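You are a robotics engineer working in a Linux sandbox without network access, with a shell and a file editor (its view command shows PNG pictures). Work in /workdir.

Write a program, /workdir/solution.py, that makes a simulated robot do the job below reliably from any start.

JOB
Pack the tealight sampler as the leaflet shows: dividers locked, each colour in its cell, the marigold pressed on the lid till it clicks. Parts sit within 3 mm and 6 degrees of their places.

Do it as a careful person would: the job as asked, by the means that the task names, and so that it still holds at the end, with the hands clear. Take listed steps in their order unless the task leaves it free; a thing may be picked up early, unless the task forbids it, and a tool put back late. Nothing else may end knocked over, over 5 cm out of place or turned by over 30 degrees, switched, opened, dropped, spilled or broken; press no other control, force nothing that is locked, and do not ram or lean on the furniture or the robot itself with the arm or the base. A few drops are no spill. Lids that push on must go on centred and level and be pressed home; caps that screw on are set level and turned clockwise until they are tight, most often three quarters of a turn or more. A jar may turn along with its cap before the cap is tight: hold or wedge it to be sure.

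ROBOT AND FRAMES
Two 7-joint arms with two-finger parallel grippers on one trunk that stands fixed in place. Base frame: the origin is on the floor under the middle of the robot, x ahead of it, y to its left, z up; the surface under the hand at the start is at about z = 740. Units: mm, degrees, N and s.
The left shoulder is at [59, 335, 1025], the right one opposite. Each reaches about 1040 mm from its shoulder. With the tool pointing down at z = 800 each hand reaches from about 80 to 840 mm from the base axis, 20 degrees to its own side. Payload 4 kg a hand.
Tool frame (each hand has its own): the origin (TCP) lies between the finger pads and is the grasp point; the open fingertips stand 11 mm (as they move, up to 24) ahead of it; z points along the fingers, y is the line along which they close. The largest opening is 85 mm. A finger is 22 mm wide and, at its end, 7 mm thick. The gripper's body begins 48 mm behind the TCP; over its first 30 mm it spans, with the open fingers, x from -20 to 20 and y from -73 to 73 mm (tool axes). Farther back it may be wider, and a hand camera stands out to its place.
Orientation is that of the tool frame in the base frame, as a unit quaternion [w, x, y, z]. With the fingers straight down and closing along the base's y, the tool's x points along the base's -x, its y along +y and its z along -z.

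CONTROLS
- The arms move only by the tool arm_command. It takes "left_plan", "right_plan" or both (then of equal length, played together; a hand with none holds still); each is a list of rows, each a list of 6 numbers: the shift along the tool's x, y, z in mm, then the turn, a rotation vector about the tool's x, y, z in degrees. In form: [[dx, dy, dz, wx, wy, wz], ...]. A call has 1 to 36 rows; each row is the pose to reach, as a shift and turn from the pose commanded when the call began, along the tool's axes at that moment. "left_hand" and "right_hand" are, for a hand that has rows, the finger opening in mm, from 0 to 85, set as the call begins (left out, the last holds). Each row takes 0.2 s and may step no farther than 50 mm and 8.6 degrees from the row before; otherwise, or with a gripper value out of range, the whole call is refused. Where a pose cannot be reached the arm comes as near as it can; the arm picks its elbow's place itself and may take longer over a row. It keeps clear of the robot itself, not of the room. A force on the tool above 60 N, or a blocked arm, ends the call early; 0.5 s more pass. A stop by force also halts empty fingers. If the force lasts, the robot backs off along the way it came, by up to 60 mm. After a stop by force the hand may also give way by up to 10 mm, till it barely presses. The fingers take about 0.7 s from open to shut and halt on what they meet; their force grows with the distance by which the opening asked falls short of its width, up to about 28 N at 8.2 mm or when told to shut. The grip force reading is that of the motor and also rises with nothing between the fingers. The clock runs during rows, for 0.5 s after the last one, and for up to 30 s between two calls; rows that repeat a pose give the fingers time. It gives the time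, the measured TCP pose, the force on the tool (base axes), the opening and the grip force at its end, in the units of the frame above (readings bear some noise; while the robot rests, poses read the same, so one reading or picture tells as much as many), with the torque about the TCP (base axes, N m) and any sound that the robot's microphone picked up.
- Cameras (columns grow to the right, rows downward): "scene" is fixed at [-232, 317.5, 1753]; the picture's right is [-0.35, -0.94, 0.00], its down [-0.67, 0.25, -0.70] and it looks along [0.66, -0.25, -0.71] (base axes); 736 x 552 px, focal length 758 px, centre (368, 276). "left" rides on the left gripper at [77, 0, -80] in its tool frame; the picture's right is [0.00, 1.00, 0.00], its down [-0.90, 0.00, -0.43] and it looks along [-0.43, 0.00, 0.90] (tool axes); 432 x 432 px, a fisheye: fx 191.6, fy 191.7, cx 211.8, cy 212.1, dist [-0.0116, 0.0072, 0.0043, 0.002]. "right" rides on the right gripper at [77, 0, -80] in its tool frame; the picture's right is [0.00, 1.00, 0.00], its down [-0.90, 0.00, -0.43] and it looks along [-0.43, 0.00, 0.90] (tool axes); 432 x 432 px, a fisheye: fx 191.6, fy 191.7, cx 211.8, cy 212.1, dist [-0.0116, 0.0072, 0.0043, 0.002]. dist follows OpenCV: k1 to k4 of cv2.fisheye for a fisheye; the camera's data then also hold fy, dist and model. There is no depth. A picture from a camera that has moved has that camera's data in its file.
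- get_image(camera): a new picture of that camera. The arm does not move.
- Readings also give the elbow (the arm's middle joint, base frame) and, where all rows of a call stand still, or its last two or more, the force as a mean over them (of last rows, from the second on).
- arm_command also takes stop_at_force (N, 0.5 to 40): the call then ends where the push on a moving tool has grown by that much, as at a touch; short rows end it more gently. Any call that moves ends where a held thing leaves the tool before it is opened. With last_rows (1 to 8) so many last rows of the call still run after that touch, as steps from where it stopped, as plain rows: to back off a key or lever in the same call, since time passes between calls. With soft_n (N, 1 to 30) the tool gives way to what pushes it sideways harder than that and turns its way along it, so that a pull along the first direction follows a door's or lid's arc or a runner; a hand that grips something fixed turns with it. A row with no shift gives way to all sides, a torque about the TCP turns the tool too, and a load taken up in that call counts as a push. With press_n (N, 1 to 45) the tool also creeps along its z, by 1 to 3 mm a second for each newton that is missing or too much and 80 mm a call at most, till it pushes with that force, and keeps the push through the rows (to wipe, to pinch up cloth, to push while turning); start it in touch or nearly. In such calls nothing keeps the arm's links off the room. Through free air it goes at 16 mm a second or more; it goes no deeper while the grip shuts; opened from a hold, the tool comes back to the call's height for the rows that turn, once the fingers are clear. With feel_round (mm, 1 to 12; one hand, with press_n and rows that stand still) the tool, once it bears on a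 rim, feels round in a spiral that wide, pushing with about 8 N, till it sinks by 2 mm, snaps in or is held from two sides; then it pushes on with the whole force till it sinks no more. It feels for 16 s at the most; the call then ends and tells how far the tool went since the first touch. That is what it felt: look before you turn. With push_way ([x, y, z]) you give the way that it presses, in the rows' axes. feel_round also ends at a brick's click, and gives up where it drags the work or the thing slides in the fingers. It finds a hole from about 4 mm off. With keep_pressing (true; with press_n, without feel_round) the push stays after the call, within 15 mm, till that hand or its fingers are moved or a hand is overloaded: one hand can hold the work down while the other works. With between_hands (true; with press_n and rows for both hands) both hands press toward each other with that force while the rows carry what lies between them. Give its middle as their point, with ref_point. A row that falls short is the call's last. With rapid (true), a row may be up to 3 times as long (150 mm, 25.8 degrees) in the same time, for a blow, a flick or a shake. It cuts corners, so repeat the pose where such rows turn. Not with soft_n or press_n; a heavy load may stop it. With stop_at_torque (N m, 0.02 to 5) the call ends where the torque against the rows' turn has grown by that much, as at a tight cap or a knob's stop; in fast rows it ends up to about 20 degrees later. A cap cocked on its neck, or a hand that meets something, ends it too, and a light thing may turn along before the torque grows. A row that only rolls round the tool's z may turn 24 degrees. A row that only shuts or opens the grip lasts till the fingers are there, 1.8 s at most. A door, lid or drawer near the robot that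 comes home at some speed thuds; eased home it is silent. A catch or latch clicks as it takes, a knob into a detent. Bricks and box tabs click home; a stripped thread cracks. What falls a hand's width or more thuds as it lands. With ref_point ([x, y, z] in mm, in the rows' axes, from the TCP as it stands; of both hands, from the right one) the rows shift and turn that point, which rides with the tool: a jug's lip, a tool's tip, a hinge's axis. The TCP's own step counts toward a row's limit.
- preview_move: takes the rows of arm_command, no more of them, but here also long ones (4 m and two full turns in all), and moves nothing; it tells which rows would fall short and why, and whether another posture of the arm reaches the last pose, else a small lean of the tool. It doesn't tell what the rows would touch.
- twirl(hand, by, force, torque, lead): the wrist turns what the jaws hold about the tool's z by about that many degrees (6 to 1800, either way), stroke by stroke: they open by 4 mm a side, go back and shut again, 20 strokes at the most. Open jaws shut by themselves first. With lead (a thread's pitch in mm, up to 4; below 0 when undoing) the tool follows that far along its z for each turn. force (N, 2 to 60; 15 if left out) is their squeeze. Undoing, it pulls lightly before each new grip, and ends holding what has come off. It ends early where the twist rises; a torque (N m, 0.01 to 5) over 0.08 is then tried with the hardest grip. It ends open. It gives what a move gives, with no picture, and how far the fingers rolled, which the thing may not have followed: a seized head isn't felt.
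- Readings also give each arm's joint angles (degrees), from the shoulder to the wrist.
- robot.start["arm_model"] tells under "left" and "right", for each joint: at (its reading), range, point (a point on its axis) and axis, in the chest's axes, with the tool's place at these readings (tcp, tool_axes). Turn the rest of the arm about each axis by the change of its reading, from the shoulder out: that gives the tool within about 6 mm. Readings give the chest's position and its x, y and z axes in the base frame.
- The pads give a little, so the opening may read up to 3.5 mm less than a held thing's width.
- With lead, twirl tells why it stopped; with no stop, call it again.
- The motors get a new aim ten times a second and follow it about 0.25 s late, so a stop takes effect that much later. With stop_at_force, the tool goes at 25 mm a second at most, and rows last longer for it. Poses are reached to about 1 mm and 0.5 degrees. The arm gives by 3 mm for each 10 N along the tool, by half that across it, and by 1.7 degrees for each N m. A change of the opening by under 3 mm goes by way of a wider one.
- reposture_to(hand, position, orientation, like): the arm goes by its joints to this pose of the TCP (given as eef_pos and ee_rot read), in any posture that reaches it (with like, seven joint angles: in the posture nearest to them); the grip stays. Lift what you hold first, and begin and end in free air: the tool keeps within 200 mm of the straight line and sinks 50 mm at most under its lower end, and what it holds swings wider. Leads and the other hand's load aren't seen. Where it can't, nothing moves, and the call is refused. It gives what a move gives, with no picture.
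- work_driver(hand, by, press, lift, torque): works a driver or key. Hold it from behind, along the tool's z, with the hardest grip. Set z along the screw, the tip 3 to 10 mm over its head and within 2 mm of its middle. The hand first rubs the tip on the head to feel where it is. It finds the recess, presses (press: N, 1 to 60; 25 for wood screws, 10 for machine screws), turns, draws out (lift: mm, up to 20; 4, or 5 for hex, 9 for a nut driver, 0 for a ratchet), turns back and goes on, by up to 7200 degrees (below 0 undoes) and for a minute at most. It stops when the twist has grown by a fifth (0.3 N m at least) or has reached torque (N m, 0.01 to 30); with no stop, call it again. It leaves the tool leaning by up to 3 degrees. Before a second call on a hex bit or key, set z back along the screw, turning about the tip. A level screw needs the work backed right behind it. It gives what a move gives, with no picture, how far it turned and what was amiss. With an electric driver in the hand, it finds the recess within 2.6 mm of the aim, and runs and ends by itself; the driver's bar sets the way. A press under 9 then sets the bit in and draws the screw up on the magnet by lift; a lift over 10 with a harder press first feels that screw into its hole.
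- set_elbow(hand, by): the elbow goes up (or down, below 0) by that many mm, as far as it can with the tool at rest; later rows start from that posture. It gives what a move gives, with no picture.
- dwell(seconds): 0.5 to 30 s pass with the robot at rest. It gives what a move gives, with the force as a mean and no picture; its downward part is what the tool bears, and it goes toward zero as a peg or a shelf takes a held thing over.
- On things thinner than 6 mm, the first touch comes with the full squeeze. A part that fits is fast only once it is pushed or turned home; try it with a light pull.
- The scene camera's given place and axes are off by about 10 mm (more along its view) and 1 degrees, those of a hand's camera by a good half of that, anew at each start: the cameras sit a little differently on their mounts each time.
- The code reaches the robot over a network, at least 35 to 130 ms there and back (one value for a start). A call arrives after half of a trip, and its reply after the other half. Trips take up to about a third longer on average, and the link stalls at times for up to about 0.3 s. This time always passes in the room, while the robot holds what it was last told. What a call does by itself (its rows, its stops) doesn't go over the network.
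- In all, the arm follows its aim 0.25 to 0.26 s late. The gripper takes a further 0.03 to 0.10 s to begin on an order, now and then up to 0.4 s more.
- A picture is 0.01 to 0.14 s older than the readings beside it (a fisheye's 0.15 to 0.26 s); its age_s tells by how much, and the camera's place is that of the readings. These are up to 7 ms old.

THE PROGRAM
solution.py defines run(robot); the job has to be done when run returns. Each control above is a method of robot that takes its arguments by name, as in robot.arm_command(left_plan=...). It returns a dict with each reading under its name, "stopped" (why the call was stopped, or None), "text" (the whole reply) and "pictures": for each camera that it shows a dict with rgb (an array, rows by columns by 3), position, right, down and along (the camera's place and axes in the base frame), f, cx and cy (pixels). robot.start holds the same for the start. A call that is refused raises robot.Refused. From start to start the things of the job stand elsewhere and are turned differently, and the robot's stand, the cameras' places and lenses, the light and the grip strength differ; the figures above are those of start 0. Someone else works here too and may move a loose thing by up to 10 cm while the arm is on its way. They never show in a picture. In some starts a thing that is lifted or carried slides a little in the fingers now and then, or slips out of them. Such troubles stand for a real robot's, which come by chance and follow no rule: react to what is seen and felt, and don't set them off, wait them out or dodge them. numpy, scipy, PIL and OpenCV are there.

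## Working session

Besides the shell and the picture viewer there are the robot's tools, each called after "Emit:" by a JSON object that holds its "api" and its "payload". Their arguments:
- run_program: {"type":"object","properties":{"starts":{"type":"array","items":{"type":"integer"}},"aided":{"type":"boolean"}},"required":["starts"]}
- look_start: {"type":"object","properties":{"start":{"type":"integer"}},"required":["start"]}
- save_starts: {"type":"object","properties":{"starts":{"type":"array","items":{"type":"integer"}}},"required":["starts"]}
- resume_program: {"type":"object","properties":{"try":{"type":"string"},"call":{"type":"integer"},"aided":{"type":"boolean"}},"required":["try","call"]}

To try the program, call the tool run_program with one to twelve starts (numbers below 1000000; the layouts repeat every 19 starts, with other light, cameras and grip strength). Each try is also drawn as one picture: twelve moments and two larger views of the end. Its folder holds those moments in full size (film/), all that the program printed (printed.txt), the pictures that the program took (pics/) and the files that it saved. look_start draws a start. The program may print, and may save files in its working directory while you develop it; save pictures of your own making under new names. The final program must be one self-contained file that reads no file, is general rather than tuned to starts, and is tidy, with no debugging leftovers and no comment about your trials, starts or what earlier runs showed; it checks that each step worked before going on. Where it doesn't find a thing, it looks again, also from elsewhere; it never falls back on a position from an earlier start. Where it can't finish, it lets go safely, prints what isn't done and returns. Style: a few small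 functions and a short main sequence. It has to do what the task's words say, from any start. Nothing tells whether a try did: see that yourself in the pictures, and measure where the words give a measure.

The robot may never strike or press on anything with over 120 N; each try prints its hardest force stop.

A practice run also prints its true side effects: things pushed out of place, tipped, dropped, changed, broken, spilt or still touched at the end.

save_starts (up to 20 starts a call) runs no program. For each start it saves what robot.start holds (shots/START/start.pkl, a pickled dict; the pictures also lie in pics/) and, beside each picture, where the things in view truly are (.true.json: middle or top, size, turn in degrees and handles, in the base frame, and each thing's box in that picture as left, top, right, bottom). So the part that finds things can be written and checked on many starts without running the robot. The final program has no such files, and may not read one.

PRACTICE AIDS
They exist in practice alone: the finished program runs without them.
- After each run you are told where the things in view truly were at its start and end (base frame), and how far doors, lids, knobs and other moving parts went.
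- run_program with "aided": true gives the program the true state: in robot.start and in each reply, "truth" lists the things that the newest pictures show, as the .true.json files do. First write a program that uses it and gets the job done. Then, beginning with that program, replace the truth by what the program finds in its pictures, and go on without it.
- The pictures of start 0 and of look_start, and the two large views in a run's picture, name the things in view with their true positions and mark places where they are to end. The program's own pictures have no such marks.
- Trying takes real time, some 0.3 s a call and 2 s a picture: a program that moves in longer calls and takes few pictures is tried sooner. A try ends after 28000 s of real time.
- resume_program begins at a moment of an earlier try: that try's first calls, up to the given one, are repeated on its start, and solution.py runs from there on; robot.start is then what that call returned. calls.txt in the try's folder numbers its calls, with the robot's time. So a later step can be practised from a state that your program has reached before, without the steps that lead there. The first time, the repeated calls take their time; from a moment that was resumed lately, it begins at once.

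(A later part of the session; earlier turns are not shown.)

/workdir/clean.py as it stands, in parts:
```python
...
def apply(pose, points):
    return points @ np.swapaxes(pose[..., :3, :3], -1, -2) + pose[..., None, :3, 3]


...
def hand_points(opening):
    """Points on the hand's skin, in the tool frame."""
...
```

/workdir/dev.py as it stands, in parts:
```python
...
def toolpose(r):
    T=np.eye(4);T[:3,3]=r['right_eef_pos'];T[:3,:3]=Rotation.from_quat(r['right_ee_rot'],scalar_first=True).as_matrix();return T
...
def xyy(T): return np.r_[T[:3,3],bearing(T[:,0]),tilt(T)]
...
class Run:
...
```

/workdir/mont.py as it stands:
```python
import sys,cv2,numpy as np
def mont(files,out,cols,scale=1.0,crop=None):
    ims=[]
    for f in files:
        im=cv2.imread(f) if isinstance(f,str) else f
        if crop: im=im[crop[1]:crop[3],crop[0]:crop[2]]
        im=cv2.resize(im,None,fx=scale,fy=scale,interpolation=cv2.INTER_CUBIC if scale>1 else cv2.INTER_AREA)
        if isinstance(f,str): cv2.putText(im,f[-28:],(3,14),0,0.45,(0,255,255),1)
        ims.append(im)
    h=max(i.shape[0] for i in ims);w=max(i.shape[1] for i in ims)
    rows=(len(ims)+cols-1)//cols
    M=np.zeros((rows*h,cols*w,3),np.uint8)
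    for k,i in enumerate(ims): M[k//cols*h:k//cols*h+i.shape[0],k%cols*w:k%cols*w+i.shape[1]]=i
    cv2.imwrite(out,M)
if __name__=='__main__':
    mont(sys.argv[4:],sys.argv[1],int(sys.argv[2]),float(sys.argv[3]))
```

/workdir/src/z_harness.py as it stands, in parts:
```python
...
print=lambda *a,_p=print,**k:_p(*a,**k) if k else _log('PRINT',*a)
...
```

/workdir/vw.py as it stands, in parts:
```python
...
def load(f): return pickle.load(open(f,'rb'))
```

View /workdir/m.png

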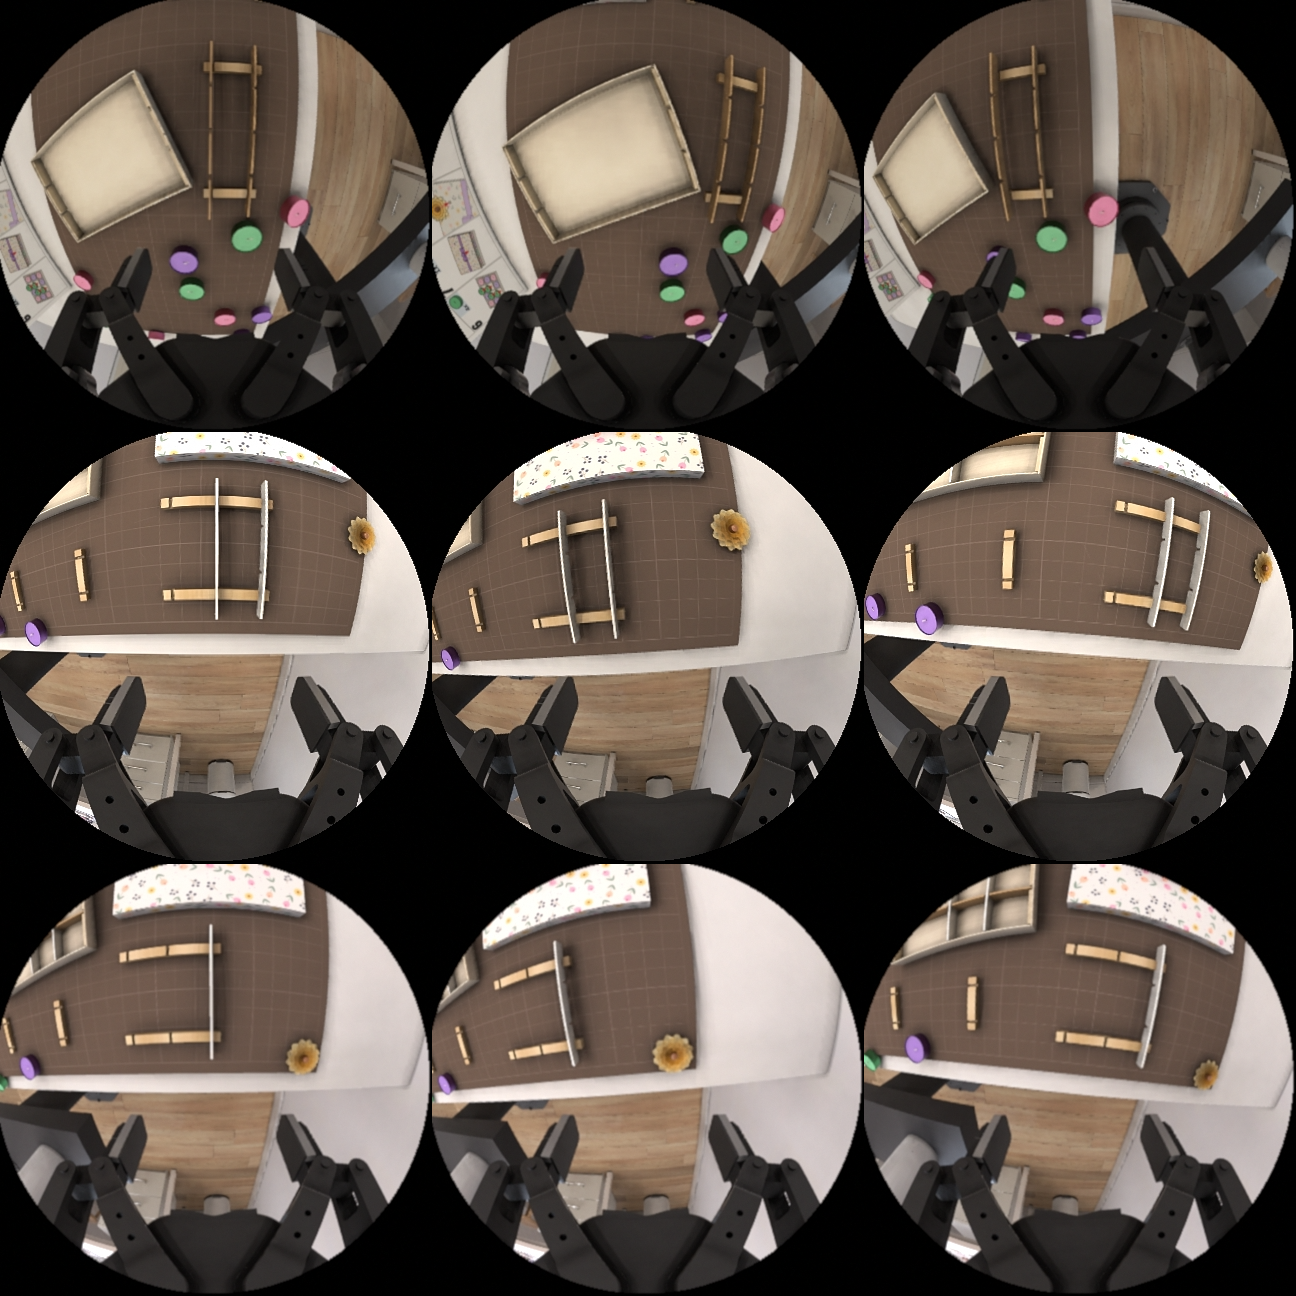

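View /workdir/runs/024_start10/film.png

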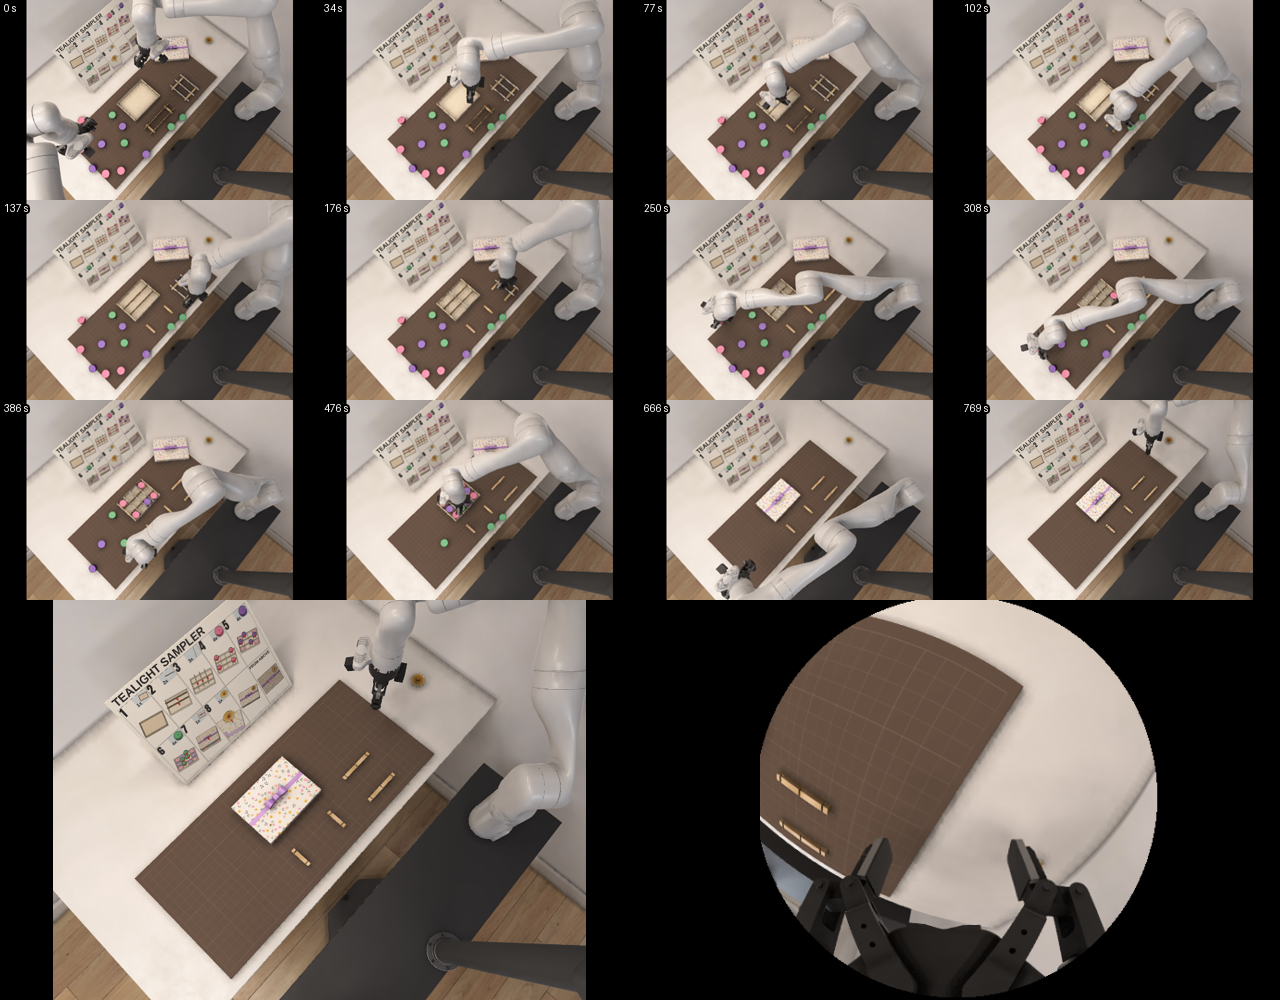

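```bash
cd /workdir && python3 - <<'E'
from dev import *
R=Run('024_start10')
mat=[f for f in R.fits if f['shape']=='mat'][-1]['out'];print(xyy(mat))
for c in R.D['calls']:
    if c[0] in (330,331,332,333,334,352,371,390,409) and c[1]!='get_image':
        T=toolpose(c[3]);P=apply(T,hand_points(c[3]['right_finger_gap']))
        print(c[0],c[1],xyy(T),'elbow',c[3]['right_elbow'],'miny hand %.0f'%P[:,1].min(),P[P[:,1].argmin()],c[3]['right_force'],c[3]['right_ft_torque'],np.round(c[3]['right_joint angles']))
e=np.array([c[3]['right_elbow'] for c in R.D['calls'] if 'right_elbow' in c[3]]);print(np.sort(e[:,1])[:14])
for f in R.fits[-3:]: print(f['shape'],xyy(f['out']))
E
grep -a "search marigold" runs/024_start*/log.txt | awk '{print $1,$6}' | uniq -w20; python3 - <<'E'
import pickle;d=pickle.load(open('/workdir/layouts.pkl','rb'));print(type(d), d if len(str(d))<1500 else str(d)[:800])
E
```

```text
[448.69  -0.63 748.   -89.88   0.  ]
330 arm_command [ 396.9  -571.8   820.9    31.9   179.28] elbow [212.2, -501.2, 1378.6] miny hand -644 [ 418.58 -643.81  869.8 ] [4.6, 11.2, 2.1] [-0.58, 0.17, 0.63] [-47.  33. -16. 110.  15.  38.  53.]
331 arm_command [ 396.9  -571.8   820.8    31.79  179.28] elbow [212.2, -501.2, 1378.6] miny hand -644 [ 418.45 -643.86  869.7 ] [4.3, 11.0, 1.0] [-0.52, 0.17, 0.64] [-47.  33. -16. 110.  15.  38.  53.]
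332 arm_command [ 396.9  -571.8   820.8    31.79  179.28] elbow [212.2, -501.2, 1378.6] miny hand -644 [ 418.45 -643.86  869.7 ] [5.3, 11.7, 2.1] [-0.52, 0.14, 0.63] [-47.  33. -16. 110.  15.  38.  53.]
333 arm_command [ 407.7  -389.7   995.7    -1.77  169.67] elbow [77.2, -345.7, 1444.2] miny hand -464 [ 416.61 -463.88 1045.87] [0.5, 0.0, -0.1] [-0.02, -0.01, -0.02] [-29.   3. -17. 114.  -2.  52.  10.]
334 arm_command [ 407.7  -389.8   995.6    -1.66  169.67] elbow [77.2, -345.7, 1444.2] miny hand -464 [ 416.75 -463.95 1045.78] [0.5, -0.6, -0.6] [-0.01, 0.02, 0.0] [-29.   3. -17. 114.  -2.  52.  10.]
352 arm_command [ 417.2  -554.7   821.9    31.21  179.13] elbow [186.4, -565.6, 1348.6] miny hand -627 [ 437.7  -627.31  870.96] [-0.4, 0.4, 0.2] [0.01, 0.0, -0.04] [-60.  40. -42. 109.  38.  45.  28.]
371 arm_command [ 488.4  -432.1   823.4    30.74  179.84] elbow [266.4, -566.0, 1311.7] miny hand -505 [ 508.64 -505.39  871.55] [-0.1, 0.4, 0.2] [0.01, 0.01, -0.01] [-48.  48. -56. 104.  49.  55.   1.]
390 arm_command [ 494.1  -401.6   826.7    30.38  179.68] elbow [276.2, -566.7, 1297.7] miny hand -475 [ 513.76 -474.94  875.  ] [0.4, 0.0, 0.5] [0.0, 0.01, -0.02] [-46.  51. -61. 104.  53.  58.  -7.]
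409 arm_command [ 496.   -391.9   825.2    30.02  179.84] elbow [287.1, -567.6, 1291.2] miny hand -465 [ 515.5  -465.39  873.35] [-0.6, 0.4, -0.6] [0.02, 0.03, 0.0] [-45.  52. -62. 104.  54.  60.  -9.]
[-567.8 -567.8 -567.6 -566.7 -566.  -566.  -566.  -565.6 -565.6 -565.6 -564.  -564.  -501.2 -501.2]
lid [504.61  -0.03 770.74  90.78   0.15]
lid [504.61  -0.1  770.74  90.78   0.08]
lid [504.61   0.03 770.73  90.77   0.21]
runs/024_start0/log.txt: 0.19(640,-311)
runs/024_start1/log.txt: 0.16(382,-900)
runs/024_start10/log.txt: 0.16(458,-538)
runs/024_start11/log.txt: 0.17(881,-441)
runs/024_start13/log.txt: 0.12(257,-850)
runs/024_start16/log.txt: 0.15(898,-411)
runs/024_start17/log.txt: 0.14(931,-452)
runs/024_start18/log.txt: 0.12(301,-810)
runs/024_start4/log.txt: 0.18(424,-816)
runs/024_start7/log.txt: 0.16(1045,-380)
runs/024_start8/log.txt: 0.15(569,-103)
runs/024_start9/log.txt: 0.19(909,-403)
<class 'dict'> {0: (array([[ 7.07965057e-01,  7.06247462e-01,  0.00000000e+00,
         6.71485399e+02],
       [-7.06247462e-01,  7.07965057e-01,  0.00000000e+00,
        -9.86727588e+01],
       [ 0.00000000e+00,  0.00000000e+00,  1.00000000e+00,
         7.48000000e+02],
       [ 0.00000000e+00,  0.00000000e+00,  0.00000000e+00,
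         1.00000000e+00]]), array([[-9.78147601e-01, -2.07911691e-01,  0.00000000e+00,
         5.32898733e+02],
       [ 2.07911691e-01, -9.78147601e-01,  0.00000000e+00,
         2.27380575e+02],
       [ 0.00000000e+00,  0.00000000e+00,  1.00000000e+00,
         7.62000000e+02],
       [ 0.00000000e+00,  0.00000000e+00,  0.00000000e+00,
         1.00000000e+00]]), array([[   1.        ,    0.        ,    0.        ,  644.9853995 ],
       [   0.        ,    1.        ,    0
```

```bash
cd /workdir && ls && wc -l src/* && cat src/a_base.py src/b_shapes.py
```

```text
__pycache__
build.sh
cal0.py
clean.py
col.py
core0.py
dev.py
ed.py
exp1.py
exp2.py
exp3.py
exp4.py
layouts.pkl
lib0.py
m.png
meas.py
mont.py
pics
pm.py
runs
shots
sm.sh
solution.py
src
src_v1
start0
t1.py
t10.py
t11.py
t2.py
t3.py
t4.py
t5.py
t6.py
t7.py
t8.py
t9.py
v
vw.py
x1.py
x2.py
x3.py
   76 src/a_base.py
  125 src/b_shapes.py
  164 src/c_vision.py
  158 src/d_arm.py
  312 src/e_bench.py
  415 src/f_steps.py
   74 src/z_harness.py
 1324 total
"""Packs the tealight sampler with the right arm, finding all things with its hand camera.

Poses are 4x4 matrices in the base frame (mm, degrees). A thing's pose is that of the middle of
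its top face, with x along its length and z up.
"""
from dataclasses import dataclass, replace
from typing import Callable

import cv2
import numpy as np
from numpy.linalg import inv, norm
from scipy import ndimage
from scipy.spatial.transform import Rotation

TABLE_TOP, MAT_TOP = 740.0, 748.0


class Trouble(Exception):
    """A step did not work out."""


# ---------------------------------------------------------------- poses

def frame(position=(0, 0, 0), turn=(0, 0, 0)):
    """Pose(s) from a position and a rotation vector."""
    position, turn = np.broadcast_arrays(np.asarray(position, float), np.asarray(turn, float))
    pose = np.tile(np.eye(4), position.shape[:-1] + (1, 1))
    pose[..., :3, :3] = Rotation.from_rotvec(turn.copy(), degrees=True).as_matrix()
    pose[..., :3, 3] = position
    return pose


def shift(x=0.0, y=0.0, z=0.0):
    return frame((x, y, z))


def spin(angle):
    return frame(turn=np.multiply.outer(angle, (0, 0, 1)))


def pitch(angle):
    return frame(turn=np.multiply.outer(angle, (0, 1, 0)))


def roll(angle):
    return frame(turn=np.multiply.outer(angle, (1, 0, 0)))


def apply(pose, points):
    return points @ np.swapaxes(pose[..., :3, :3], -1, -2) + pose[..., None, :3, 3]


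def as_row(pose):
    return np.r_[pose[:3, 3], Rotation.from_matrix(pose[:3, :3]).as_rotvec(degrees=True)]


def bearing(vector):
    return np.degrees(np.arctan2(vector[..., 1], vector[..., 0]))


def tilt(pose):
    return np.degrees(np.arccos(min(pose[2, 2], 1.0)))


def apart(a, b):
    return norm(a[:2, 3] - b[:2, 3])


def close_by(a, b, distance, angle):
    row = as_row(inv(a) @ b)
    return norm(row[:3]) < distance and norm(row[3:]) < angle


def level(pose, height=None):
    return shift(*pose[:2, 3], pose[2, 3] if height is None else height) @ spin(bearing(pose[:, 0]))


# ---------------------------------------------------------------- the things of the job

def light(rgb):
    return rgb.mean(-1) / 255


def dark(rgb):
    return -light(rgb)


def white(rgb):
    return rgb[..., 2] / 255


def kraft(rgb):
    return (rgb[..., 0] - rgb[..., 2]) / 160


def cream(rgb):
    return np.maximum(rgb[..., 1] - 0.95 * rgb[..., 2], 0) / 80


def hue(angle, floor=0.0):
    """A tone that grows with the strength of one hue, whatever the exposure."""
    axes = spin(angle)[:2, :2]

    def tone(rgb):
        colour = np.log((rgb[..., ::2] + 10) / (rgb[..., 1:2] + 10)) @ axes
        return np.clip(colour[..., 0] - 1.3 * np.abs(colour[..., 1]) - floor, 0, 0.7)
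    return tone


@dataclass(frozen=True)
class Shape:
    """An upright box or disc whose tone is higher than that around it."""
    name: str
    length: float
    width: float
    height: float
    tone: Callable
    disc: bool = False
    edges: tuple = (0,)  # depths under the top face at which a side that faces the camera shows edges
    detail: "Shape" = None  # a further outline that lies in the same frame
    near_side: bool = False  # only the side that faces the camera shows an edge

    def outline(self):
        """Points round the top face and their outward normals."""
        if self.disc:
            normals = spin(np.arange(0, 360, 7.5))[:, :3, 0]
            return normals * self.length / 2, normals
        half = np.array([self.length, self.width, 0]) / 2
        normals = np.repeat([[0, 1, 0], [1, 0, 0], [0, -1, 0], [-1, 0, 0]], 20, axis=0)
        along = np.tile(np.linspace(-1, 1, 20), 4)[:, None] * np.abs(normals[:, [1, 0, 2]])
        return normals * half + along * np.maximum(half - 4, 0), normals

    def outside(self, points):
        """How far points, given in the thing's own frame, lie beyond its outline."""
        if self.disc:
            return np.hypot(points[..., 0], points[..., 1]) - self.length / 2
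        return np.maximum(np.abs(points[..., 0]) - self.length / 2,
                          np.abs(points[..., 1]) - self.width / 2)


MAT = Shape("mat", 780, 358, 8, dark)
LEAFLET = Shape("leaflet's foot", 420, 5, 0, dark)
TRAY = Shape("tray", 187.5, 136.6, 20.7, cream, edges=(0, 20.7))
RIBBON = Shape("ribbon", 193.6, 12, 0, hue(56))
LID = Shape("lid", 193.6, 142.6, 15, light, edges=(0, 15), detail=RIBBON)
LONG = Shape("long divider", 182.4, 2, 16, kraft, edges=(0, 16))
SHORT = Shape("short divider", 131.4, 2, 16, white, edges=(0, 16))
WAX = Shape("wax", 37.5, 37.5, 15, light, disc=True, near_side=True)
ROSE, LAVENDER, MINT = TEALIGHTS = [
    Shape(f"{name} tealight", 38.4, 38.4, 15, hue(angle), disc=True, edges=(15,), detail=WAX)
    for name, angle in (("rose", 10), ("lavender", 56), ("mint", -138))]
MARIGOLD = Shape("marigold", 42, 42, 7, kraft, disc=True)
BLOOM = replace(MARIGOLD, tone=hue(-70, 0.3))
BOW = Shape("bow", 70, 22, 18, light)
WALL = Shape("tray's wall", 187.5, 2, 20.7, light)

# A divider on its side has its top edge towards +y; TOPPLED is its frame in that of the standing one.
LYING = {shape: replace(shape, name=f"fallen {shape.name}", width=16, height=2, edges=(0,))
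         for shape in (LONG, SHORT)}
TOPPLED = shift(z=-8) @ roll(90) @ shift(z=1)
NOTCHES = {LONG: [(x, 5, 0) for x in (-45.3, 0, 45.3)], SHORT: [(x, -5, 0) for x in (-22.2, 22.2)]}
RACKS = {SHORT: (Shape("rack", 96, 110, 9, light), (-42, 0, 42)),
         LONG: (Shape("rack", 140, 64, 9, light), (-20, 20))}

# Places of the things' top faces in the tray's frame, as the leaflet shows them.
TRAY_TOP = MAT_TOP + TRAY.height
FLOOR = -18.0
SLOTS = {LONG: [shift(0, y, FLOOR + 16) for y in (22.2, -22.2)],
         SHORT: [shift(x, 0, FLOOR + 16) @ spin(90) for x in (0, -45.3, 45.3)]}
PATTERN = ((ROSE, LAVENDER, MINT, ROSE),
           (LAVENDER, MINT, MINT, LAVENDER),
           (ROSE, MINT, LAVENDER, ROSE))
CELLS = [(colour, shift(x, y, FLOOR + 15)) for y, row in zip((44.8, 0, -44.8), PATTERN)
         for x, colour in zip((-69, -22.7, 22.7, 69), row)]
LID_PLACE = shift(z=1.5)
STUD = np.array([62.0, 38.5, 0.0])


@dataclass(eq=False)
class Thing:
    shape: Shape
    pose: np.ndarray

    def outside(self, points):
        return self.shape.outside(apply(inv(self.pose), points))

    def beside(self, pose):
        return self.outside(pose[None, :3, 3])[0]

    def distance(self, points):
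        """How far points lie beside the thing or above it."""
        local = apply(inv(self.pose), points)
        return np.maximum(self.shape.outside(local), local[..., 2])

    def middle(self):
        return self.pose @ shift(z=-self.shape.height / 2)

    def corners(self):
        top = self.shape.outline()[0]
        return apply(self.pose, np.vstack([top, top - (0, 0, self.shape.height)]))
```

```bash
cd /workdir && cat src/c_vision.py
```

```text
# ---------------------------------------------------------------- pictures

CAMERA = np.array([77.0, 0.0, -80.0])
LENS_SLACK = np.array([6, 6, 6, 1, 1, 1, 1.0])


def fingertip(opening):
    """How far the fingertips stand ahead of the TCP."""
    return np.interp(opening, (0, 20, 38, 60, 85), (23.9, 24.3, 22.8, 18.9, 11.1))


class View:
    """A picture of the hand camera. lens corrects its place, its axes and its focal length."""

    def __init__(self, picture, tool, opening, lens, load=None):
        self.picture, self.tool, self.opening, self.lens, self.load = picture, tool, opening, lens, load
        self.eye = (tool @ shift(*CAMERA))[:3, 3]
        self.axes = np.array([picture["right"], picture["down"], picture["along"]], float)
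        self.rgb = picture["rgb"].astype(np.float32)

    def project(self, points, lens=None):
        lens, pic = self.lens if lens is None else lens, self.picture
        ray = ((points - self.eye) @ self.axes.T - lens[:3]) @ frame(turn=lens[3:6])[:3, :3]
        aside = np.hypot(ray[..., 0], ray[..., 1]) + 1e-9
        angle = np.arctan2(aside, ray[..., 2])
        radius = angle * np.polyval(np.r_[pic["dist"][::-1], 1], angle ** 2) * (1 + lens[6] / 100)
        return ray[..., :2] * (radius / aside)[..., None] * (pic["f"], pic["fy"]) + (pic["cx"], pic["cy"])

    def sees(self, points):
        """Which points are in the picture and not behind the gripper or its load."""
        eye = CAMERA + self.lens[:3] @ self.axes @ self.tool[:3, :3]
        ray = apply(inv(self.tool), points) - eye
        seen = norm(self.project(points) - (self.picture["cx"], self.picture["cy"]), axis=-1) < 205
        for face in (13, -13):
            share = (face - eye[0]) / np.minimum(ray[..., 0], -1e-6)
            y, z = eye[1] + share * ray[..., 1], eye[2] + share * ray[..., 2]
            beside = (np.abs(y) > self.opening / 2 - 2) & (z < fingertip(self.opening) + 3)
            seen &= (share > 1) | ~(beside | (z < -36))
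        if self.load:
            eye, ray = apply(inv(self.load.pose), eye[None])[0], ray @ self.load.pose[:3, :3]
            for depth in (0, self.load.shape.height):
                share = -(eye[2] + depth) / np.minimum(ray[..., 2:], -1e-6)
                seen &= self.load.shape.outside(eye + share * ray) > 4
        return seen

    def sample(self, pixels):
        pixels = pixels.astype(np.float32)
        rgb = cv2.remap(self.rgb, pixels[..., 0], pixels[..., 1], cv2.INTER_CUBIC)
        return np.maximum(rgb, 0)

    def edges(self, shape, pose, lens, reach):
        """Outline points that should show, and the edge found across each, within reach px."""
        points, normals = shape.outline()
        facing = ((apply(inv(pose), self.eye[None]) - points) * normals).sum(1) > 0
        layers = points - np.multiply.outer(shape.edges, facing[:, None] * (0, 0, 1))
        keep = self.sees(apply(pose, layers[0])) & (facing | (not shape.near_side))
        points, normals = layers[0, keep], normals[keep]
        if not keep.any():
            return points, np.zeros((0, 2)), np.zeros((0, 2)), np.zeros(0, bool)
        pixels = self.project(apply(pose, layers[:, keep]), lens)
        along = self.project(apply(pose, points + np.cross((0, 0, 1), normals)), lens) - pixels[0]
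        across = along[:, ::-1] * (-1, 1) / norm(along, axis=1, keepdims=True)
        steps = np.arange(-reach - 1, reach + 1.01, 0.125)
        profile = np.mean([shape.tone(self.sample(layer[:, None] + across[:, None] * steps[:, None]))
                           for layer in pixels], axis=0)
        drop = -8 * ndimage.gaussian_filter1d(profile, 5, axis=1, order=1, mode="nearest")[:, 8:-8]
        best = (drop * (1 - 0.5 * (steps[8:-8] / reach) ** 2)).argmax(1)
        return points, pixels[0] + across * steps[8 + best, None], across, drop.max(1) > 0.02


def fit(shape, pose, views, slack, reaches=(10, 5, 3, 2, 2), calibrate=False):
    """Lays a shape's outline on the edges in the views.

    slack tells how far the pose may be off, along and about its own axes.
    Gives the pose and the share of the outline that met an edge.
    """
    sigma, lens = np.r_[slack, LENS_SLACK * calibrate], views[0].lens
    parts = [shape, shape.detail] if shape.detail else [shape]

    def state(scaled):
        change = np.zeros(13)
        change[sigma > 0] = scaled * sigma[sigma > 0]
        return pose @ frame(change[:3], change[3:6]), lens + change[6:]

    def misses(scaled):
        moved, corrected = state(scaled)
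        return np.concatenate([((view.project(apply(moved, points), corrected) - pixels) * across).sum(1)
                               for view, points, pixels, across, _ in matches])

    scaled = np.zeros(np.count_nonzero(sigma))
    unit = np.eye(len(scaled))
    for reach in reaches:
        matches = [(view, *view.edges(part, *state(scaled), reach)) for view in views for part in parts]
        found = np.concatenate([match[-1] for match in matches])
        if found.sum() < 10:
            return pose, 0.0
        for _ in range(3):
            miss = misses(scaled)
            slopes = np.array([misses(scaled + 0.01 * axis) - miss for axis in unit]) / 0.01
            weighted = slopes * found / (1 + (miss / max(reach / 4, 1)) ** 2)
            scaled -= np.linalg.solve(weighted @ slopes.T + unit, weighted @ miss + scaled)
    miss = np.abs(misses(scaled))
    moved, lens[:] = state(scaled)
    tolerance = np.concatenate([np.full(len(points), max(1, 200 / norm(view.eye - moved[:3, 3])))
                                for view, points, *_ in matches])
    merit = found * np.clip(1.5 - miss / tolerance, 0, 1)
    shares = np.split(merit, np.cumsum([len(match[1]) for match in matches])[len(parts) - 1:-1:len(parts)])
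    return moved, min(share.mean() for share in shares if len(share))


def best_fit(shape, poses, views, slack):
    return max((fit(shape, pose, views, slack) for pose in poses), key=lambda result: result[1])


def plan_view(views, grid, tone):
    """The tone at each point of a level grid, blended from the views that see it best."""
    total, weights = np.zeros(grid.shape[:2]), np.zeros(grid.shape[:2])
    for view in views:
        seen = ndimage.uniform_filter(view.sees(grid).astype(float), 9, mode="nearest")
        weight = np.maximum(2 * seen - 1, 0) ** 2 * (300 / norm(grid - view.eye, axis=-1)) ** 8
        total += weight * tone(view.sample(view.project(grid)))
        weights += weight
    seen = weights > 1e-9
    values = total / np.maximum(weights, 1e-9)
    return np.where(seen, values, np.median(values[seen]) if seen.any() else 0).astype(np.float32)


def stencil(shape, yaw, step, rows):
    """Weights that compare a shape, or parallel rows of it, with a band round it."""
    count = int((np.hypot(shape.length, shape.width + np.ptp(rows)) / 2 + 20) / step)
    points = level_grid(np.eye(4), count * step, step) @ spin(yaw)[:3, :3]
    outside = np.min([shape.outside(points - (0, row, 0)) for row in rows], axis=0) / step
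    inner = np.clip(0.5 - outside, 0, 1) * (outside > -12)
    band = np.clip(2.5 - np.abs(outside - 3), 0, 1)
    return (inner / inner.sum() - band / band.sum()).astype(np.float32)


def level_grid(middle, reach, step):
    steps = np.arange(-reach, reach + step / 2, step)
    return middle[:3, 3] + np.stack(np.broadcast_arrays(steps[:, None], steps[None], 0), -1)


def search(shape, views, middle, reach, allowed=None, count=1, rows=(0,)):
    """The best level matches of a shape round a place, as (contrast, pose), best first."""
    step = max(2, shape.width / 40, min(reach, shape.length) / 60, shape.disc * reach / 200)
    grid = level_grid(middle, reach + shape.length / 2, step)
    tone = plan_view(views, grid, shape.tone)
    yaws = [0] if shape.disc else np.arange(0, 180, 3)
    best, best_yaw = np.full(tone.shape, -1.0), np.zeros(tone.shape)
    for yaw in yaws:
        score = cv2.filter2D(tone, -1, stencil(shape, yaw, step, rows), borderType=cv2.BORDER_REPLICATE)
        best_yaw[score > best] = yaw
        best = np.maximum(best, score)
    best[norm(grid - middle[:3, 3], axis=-1) > reach] = -1
    if allowed:
        best[~allowed(grid)] = -1
    matches = []
    for _ in range(count):
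        peak = np.unravel_index(best.argmax(), best.shape)
        matches.append((best[peak], shift(*grid[peak]) @ spin(best_yaw[peak])))
        best[norm(grid - grid[peak], axis=-1) < 30] = -1
    return matches
```

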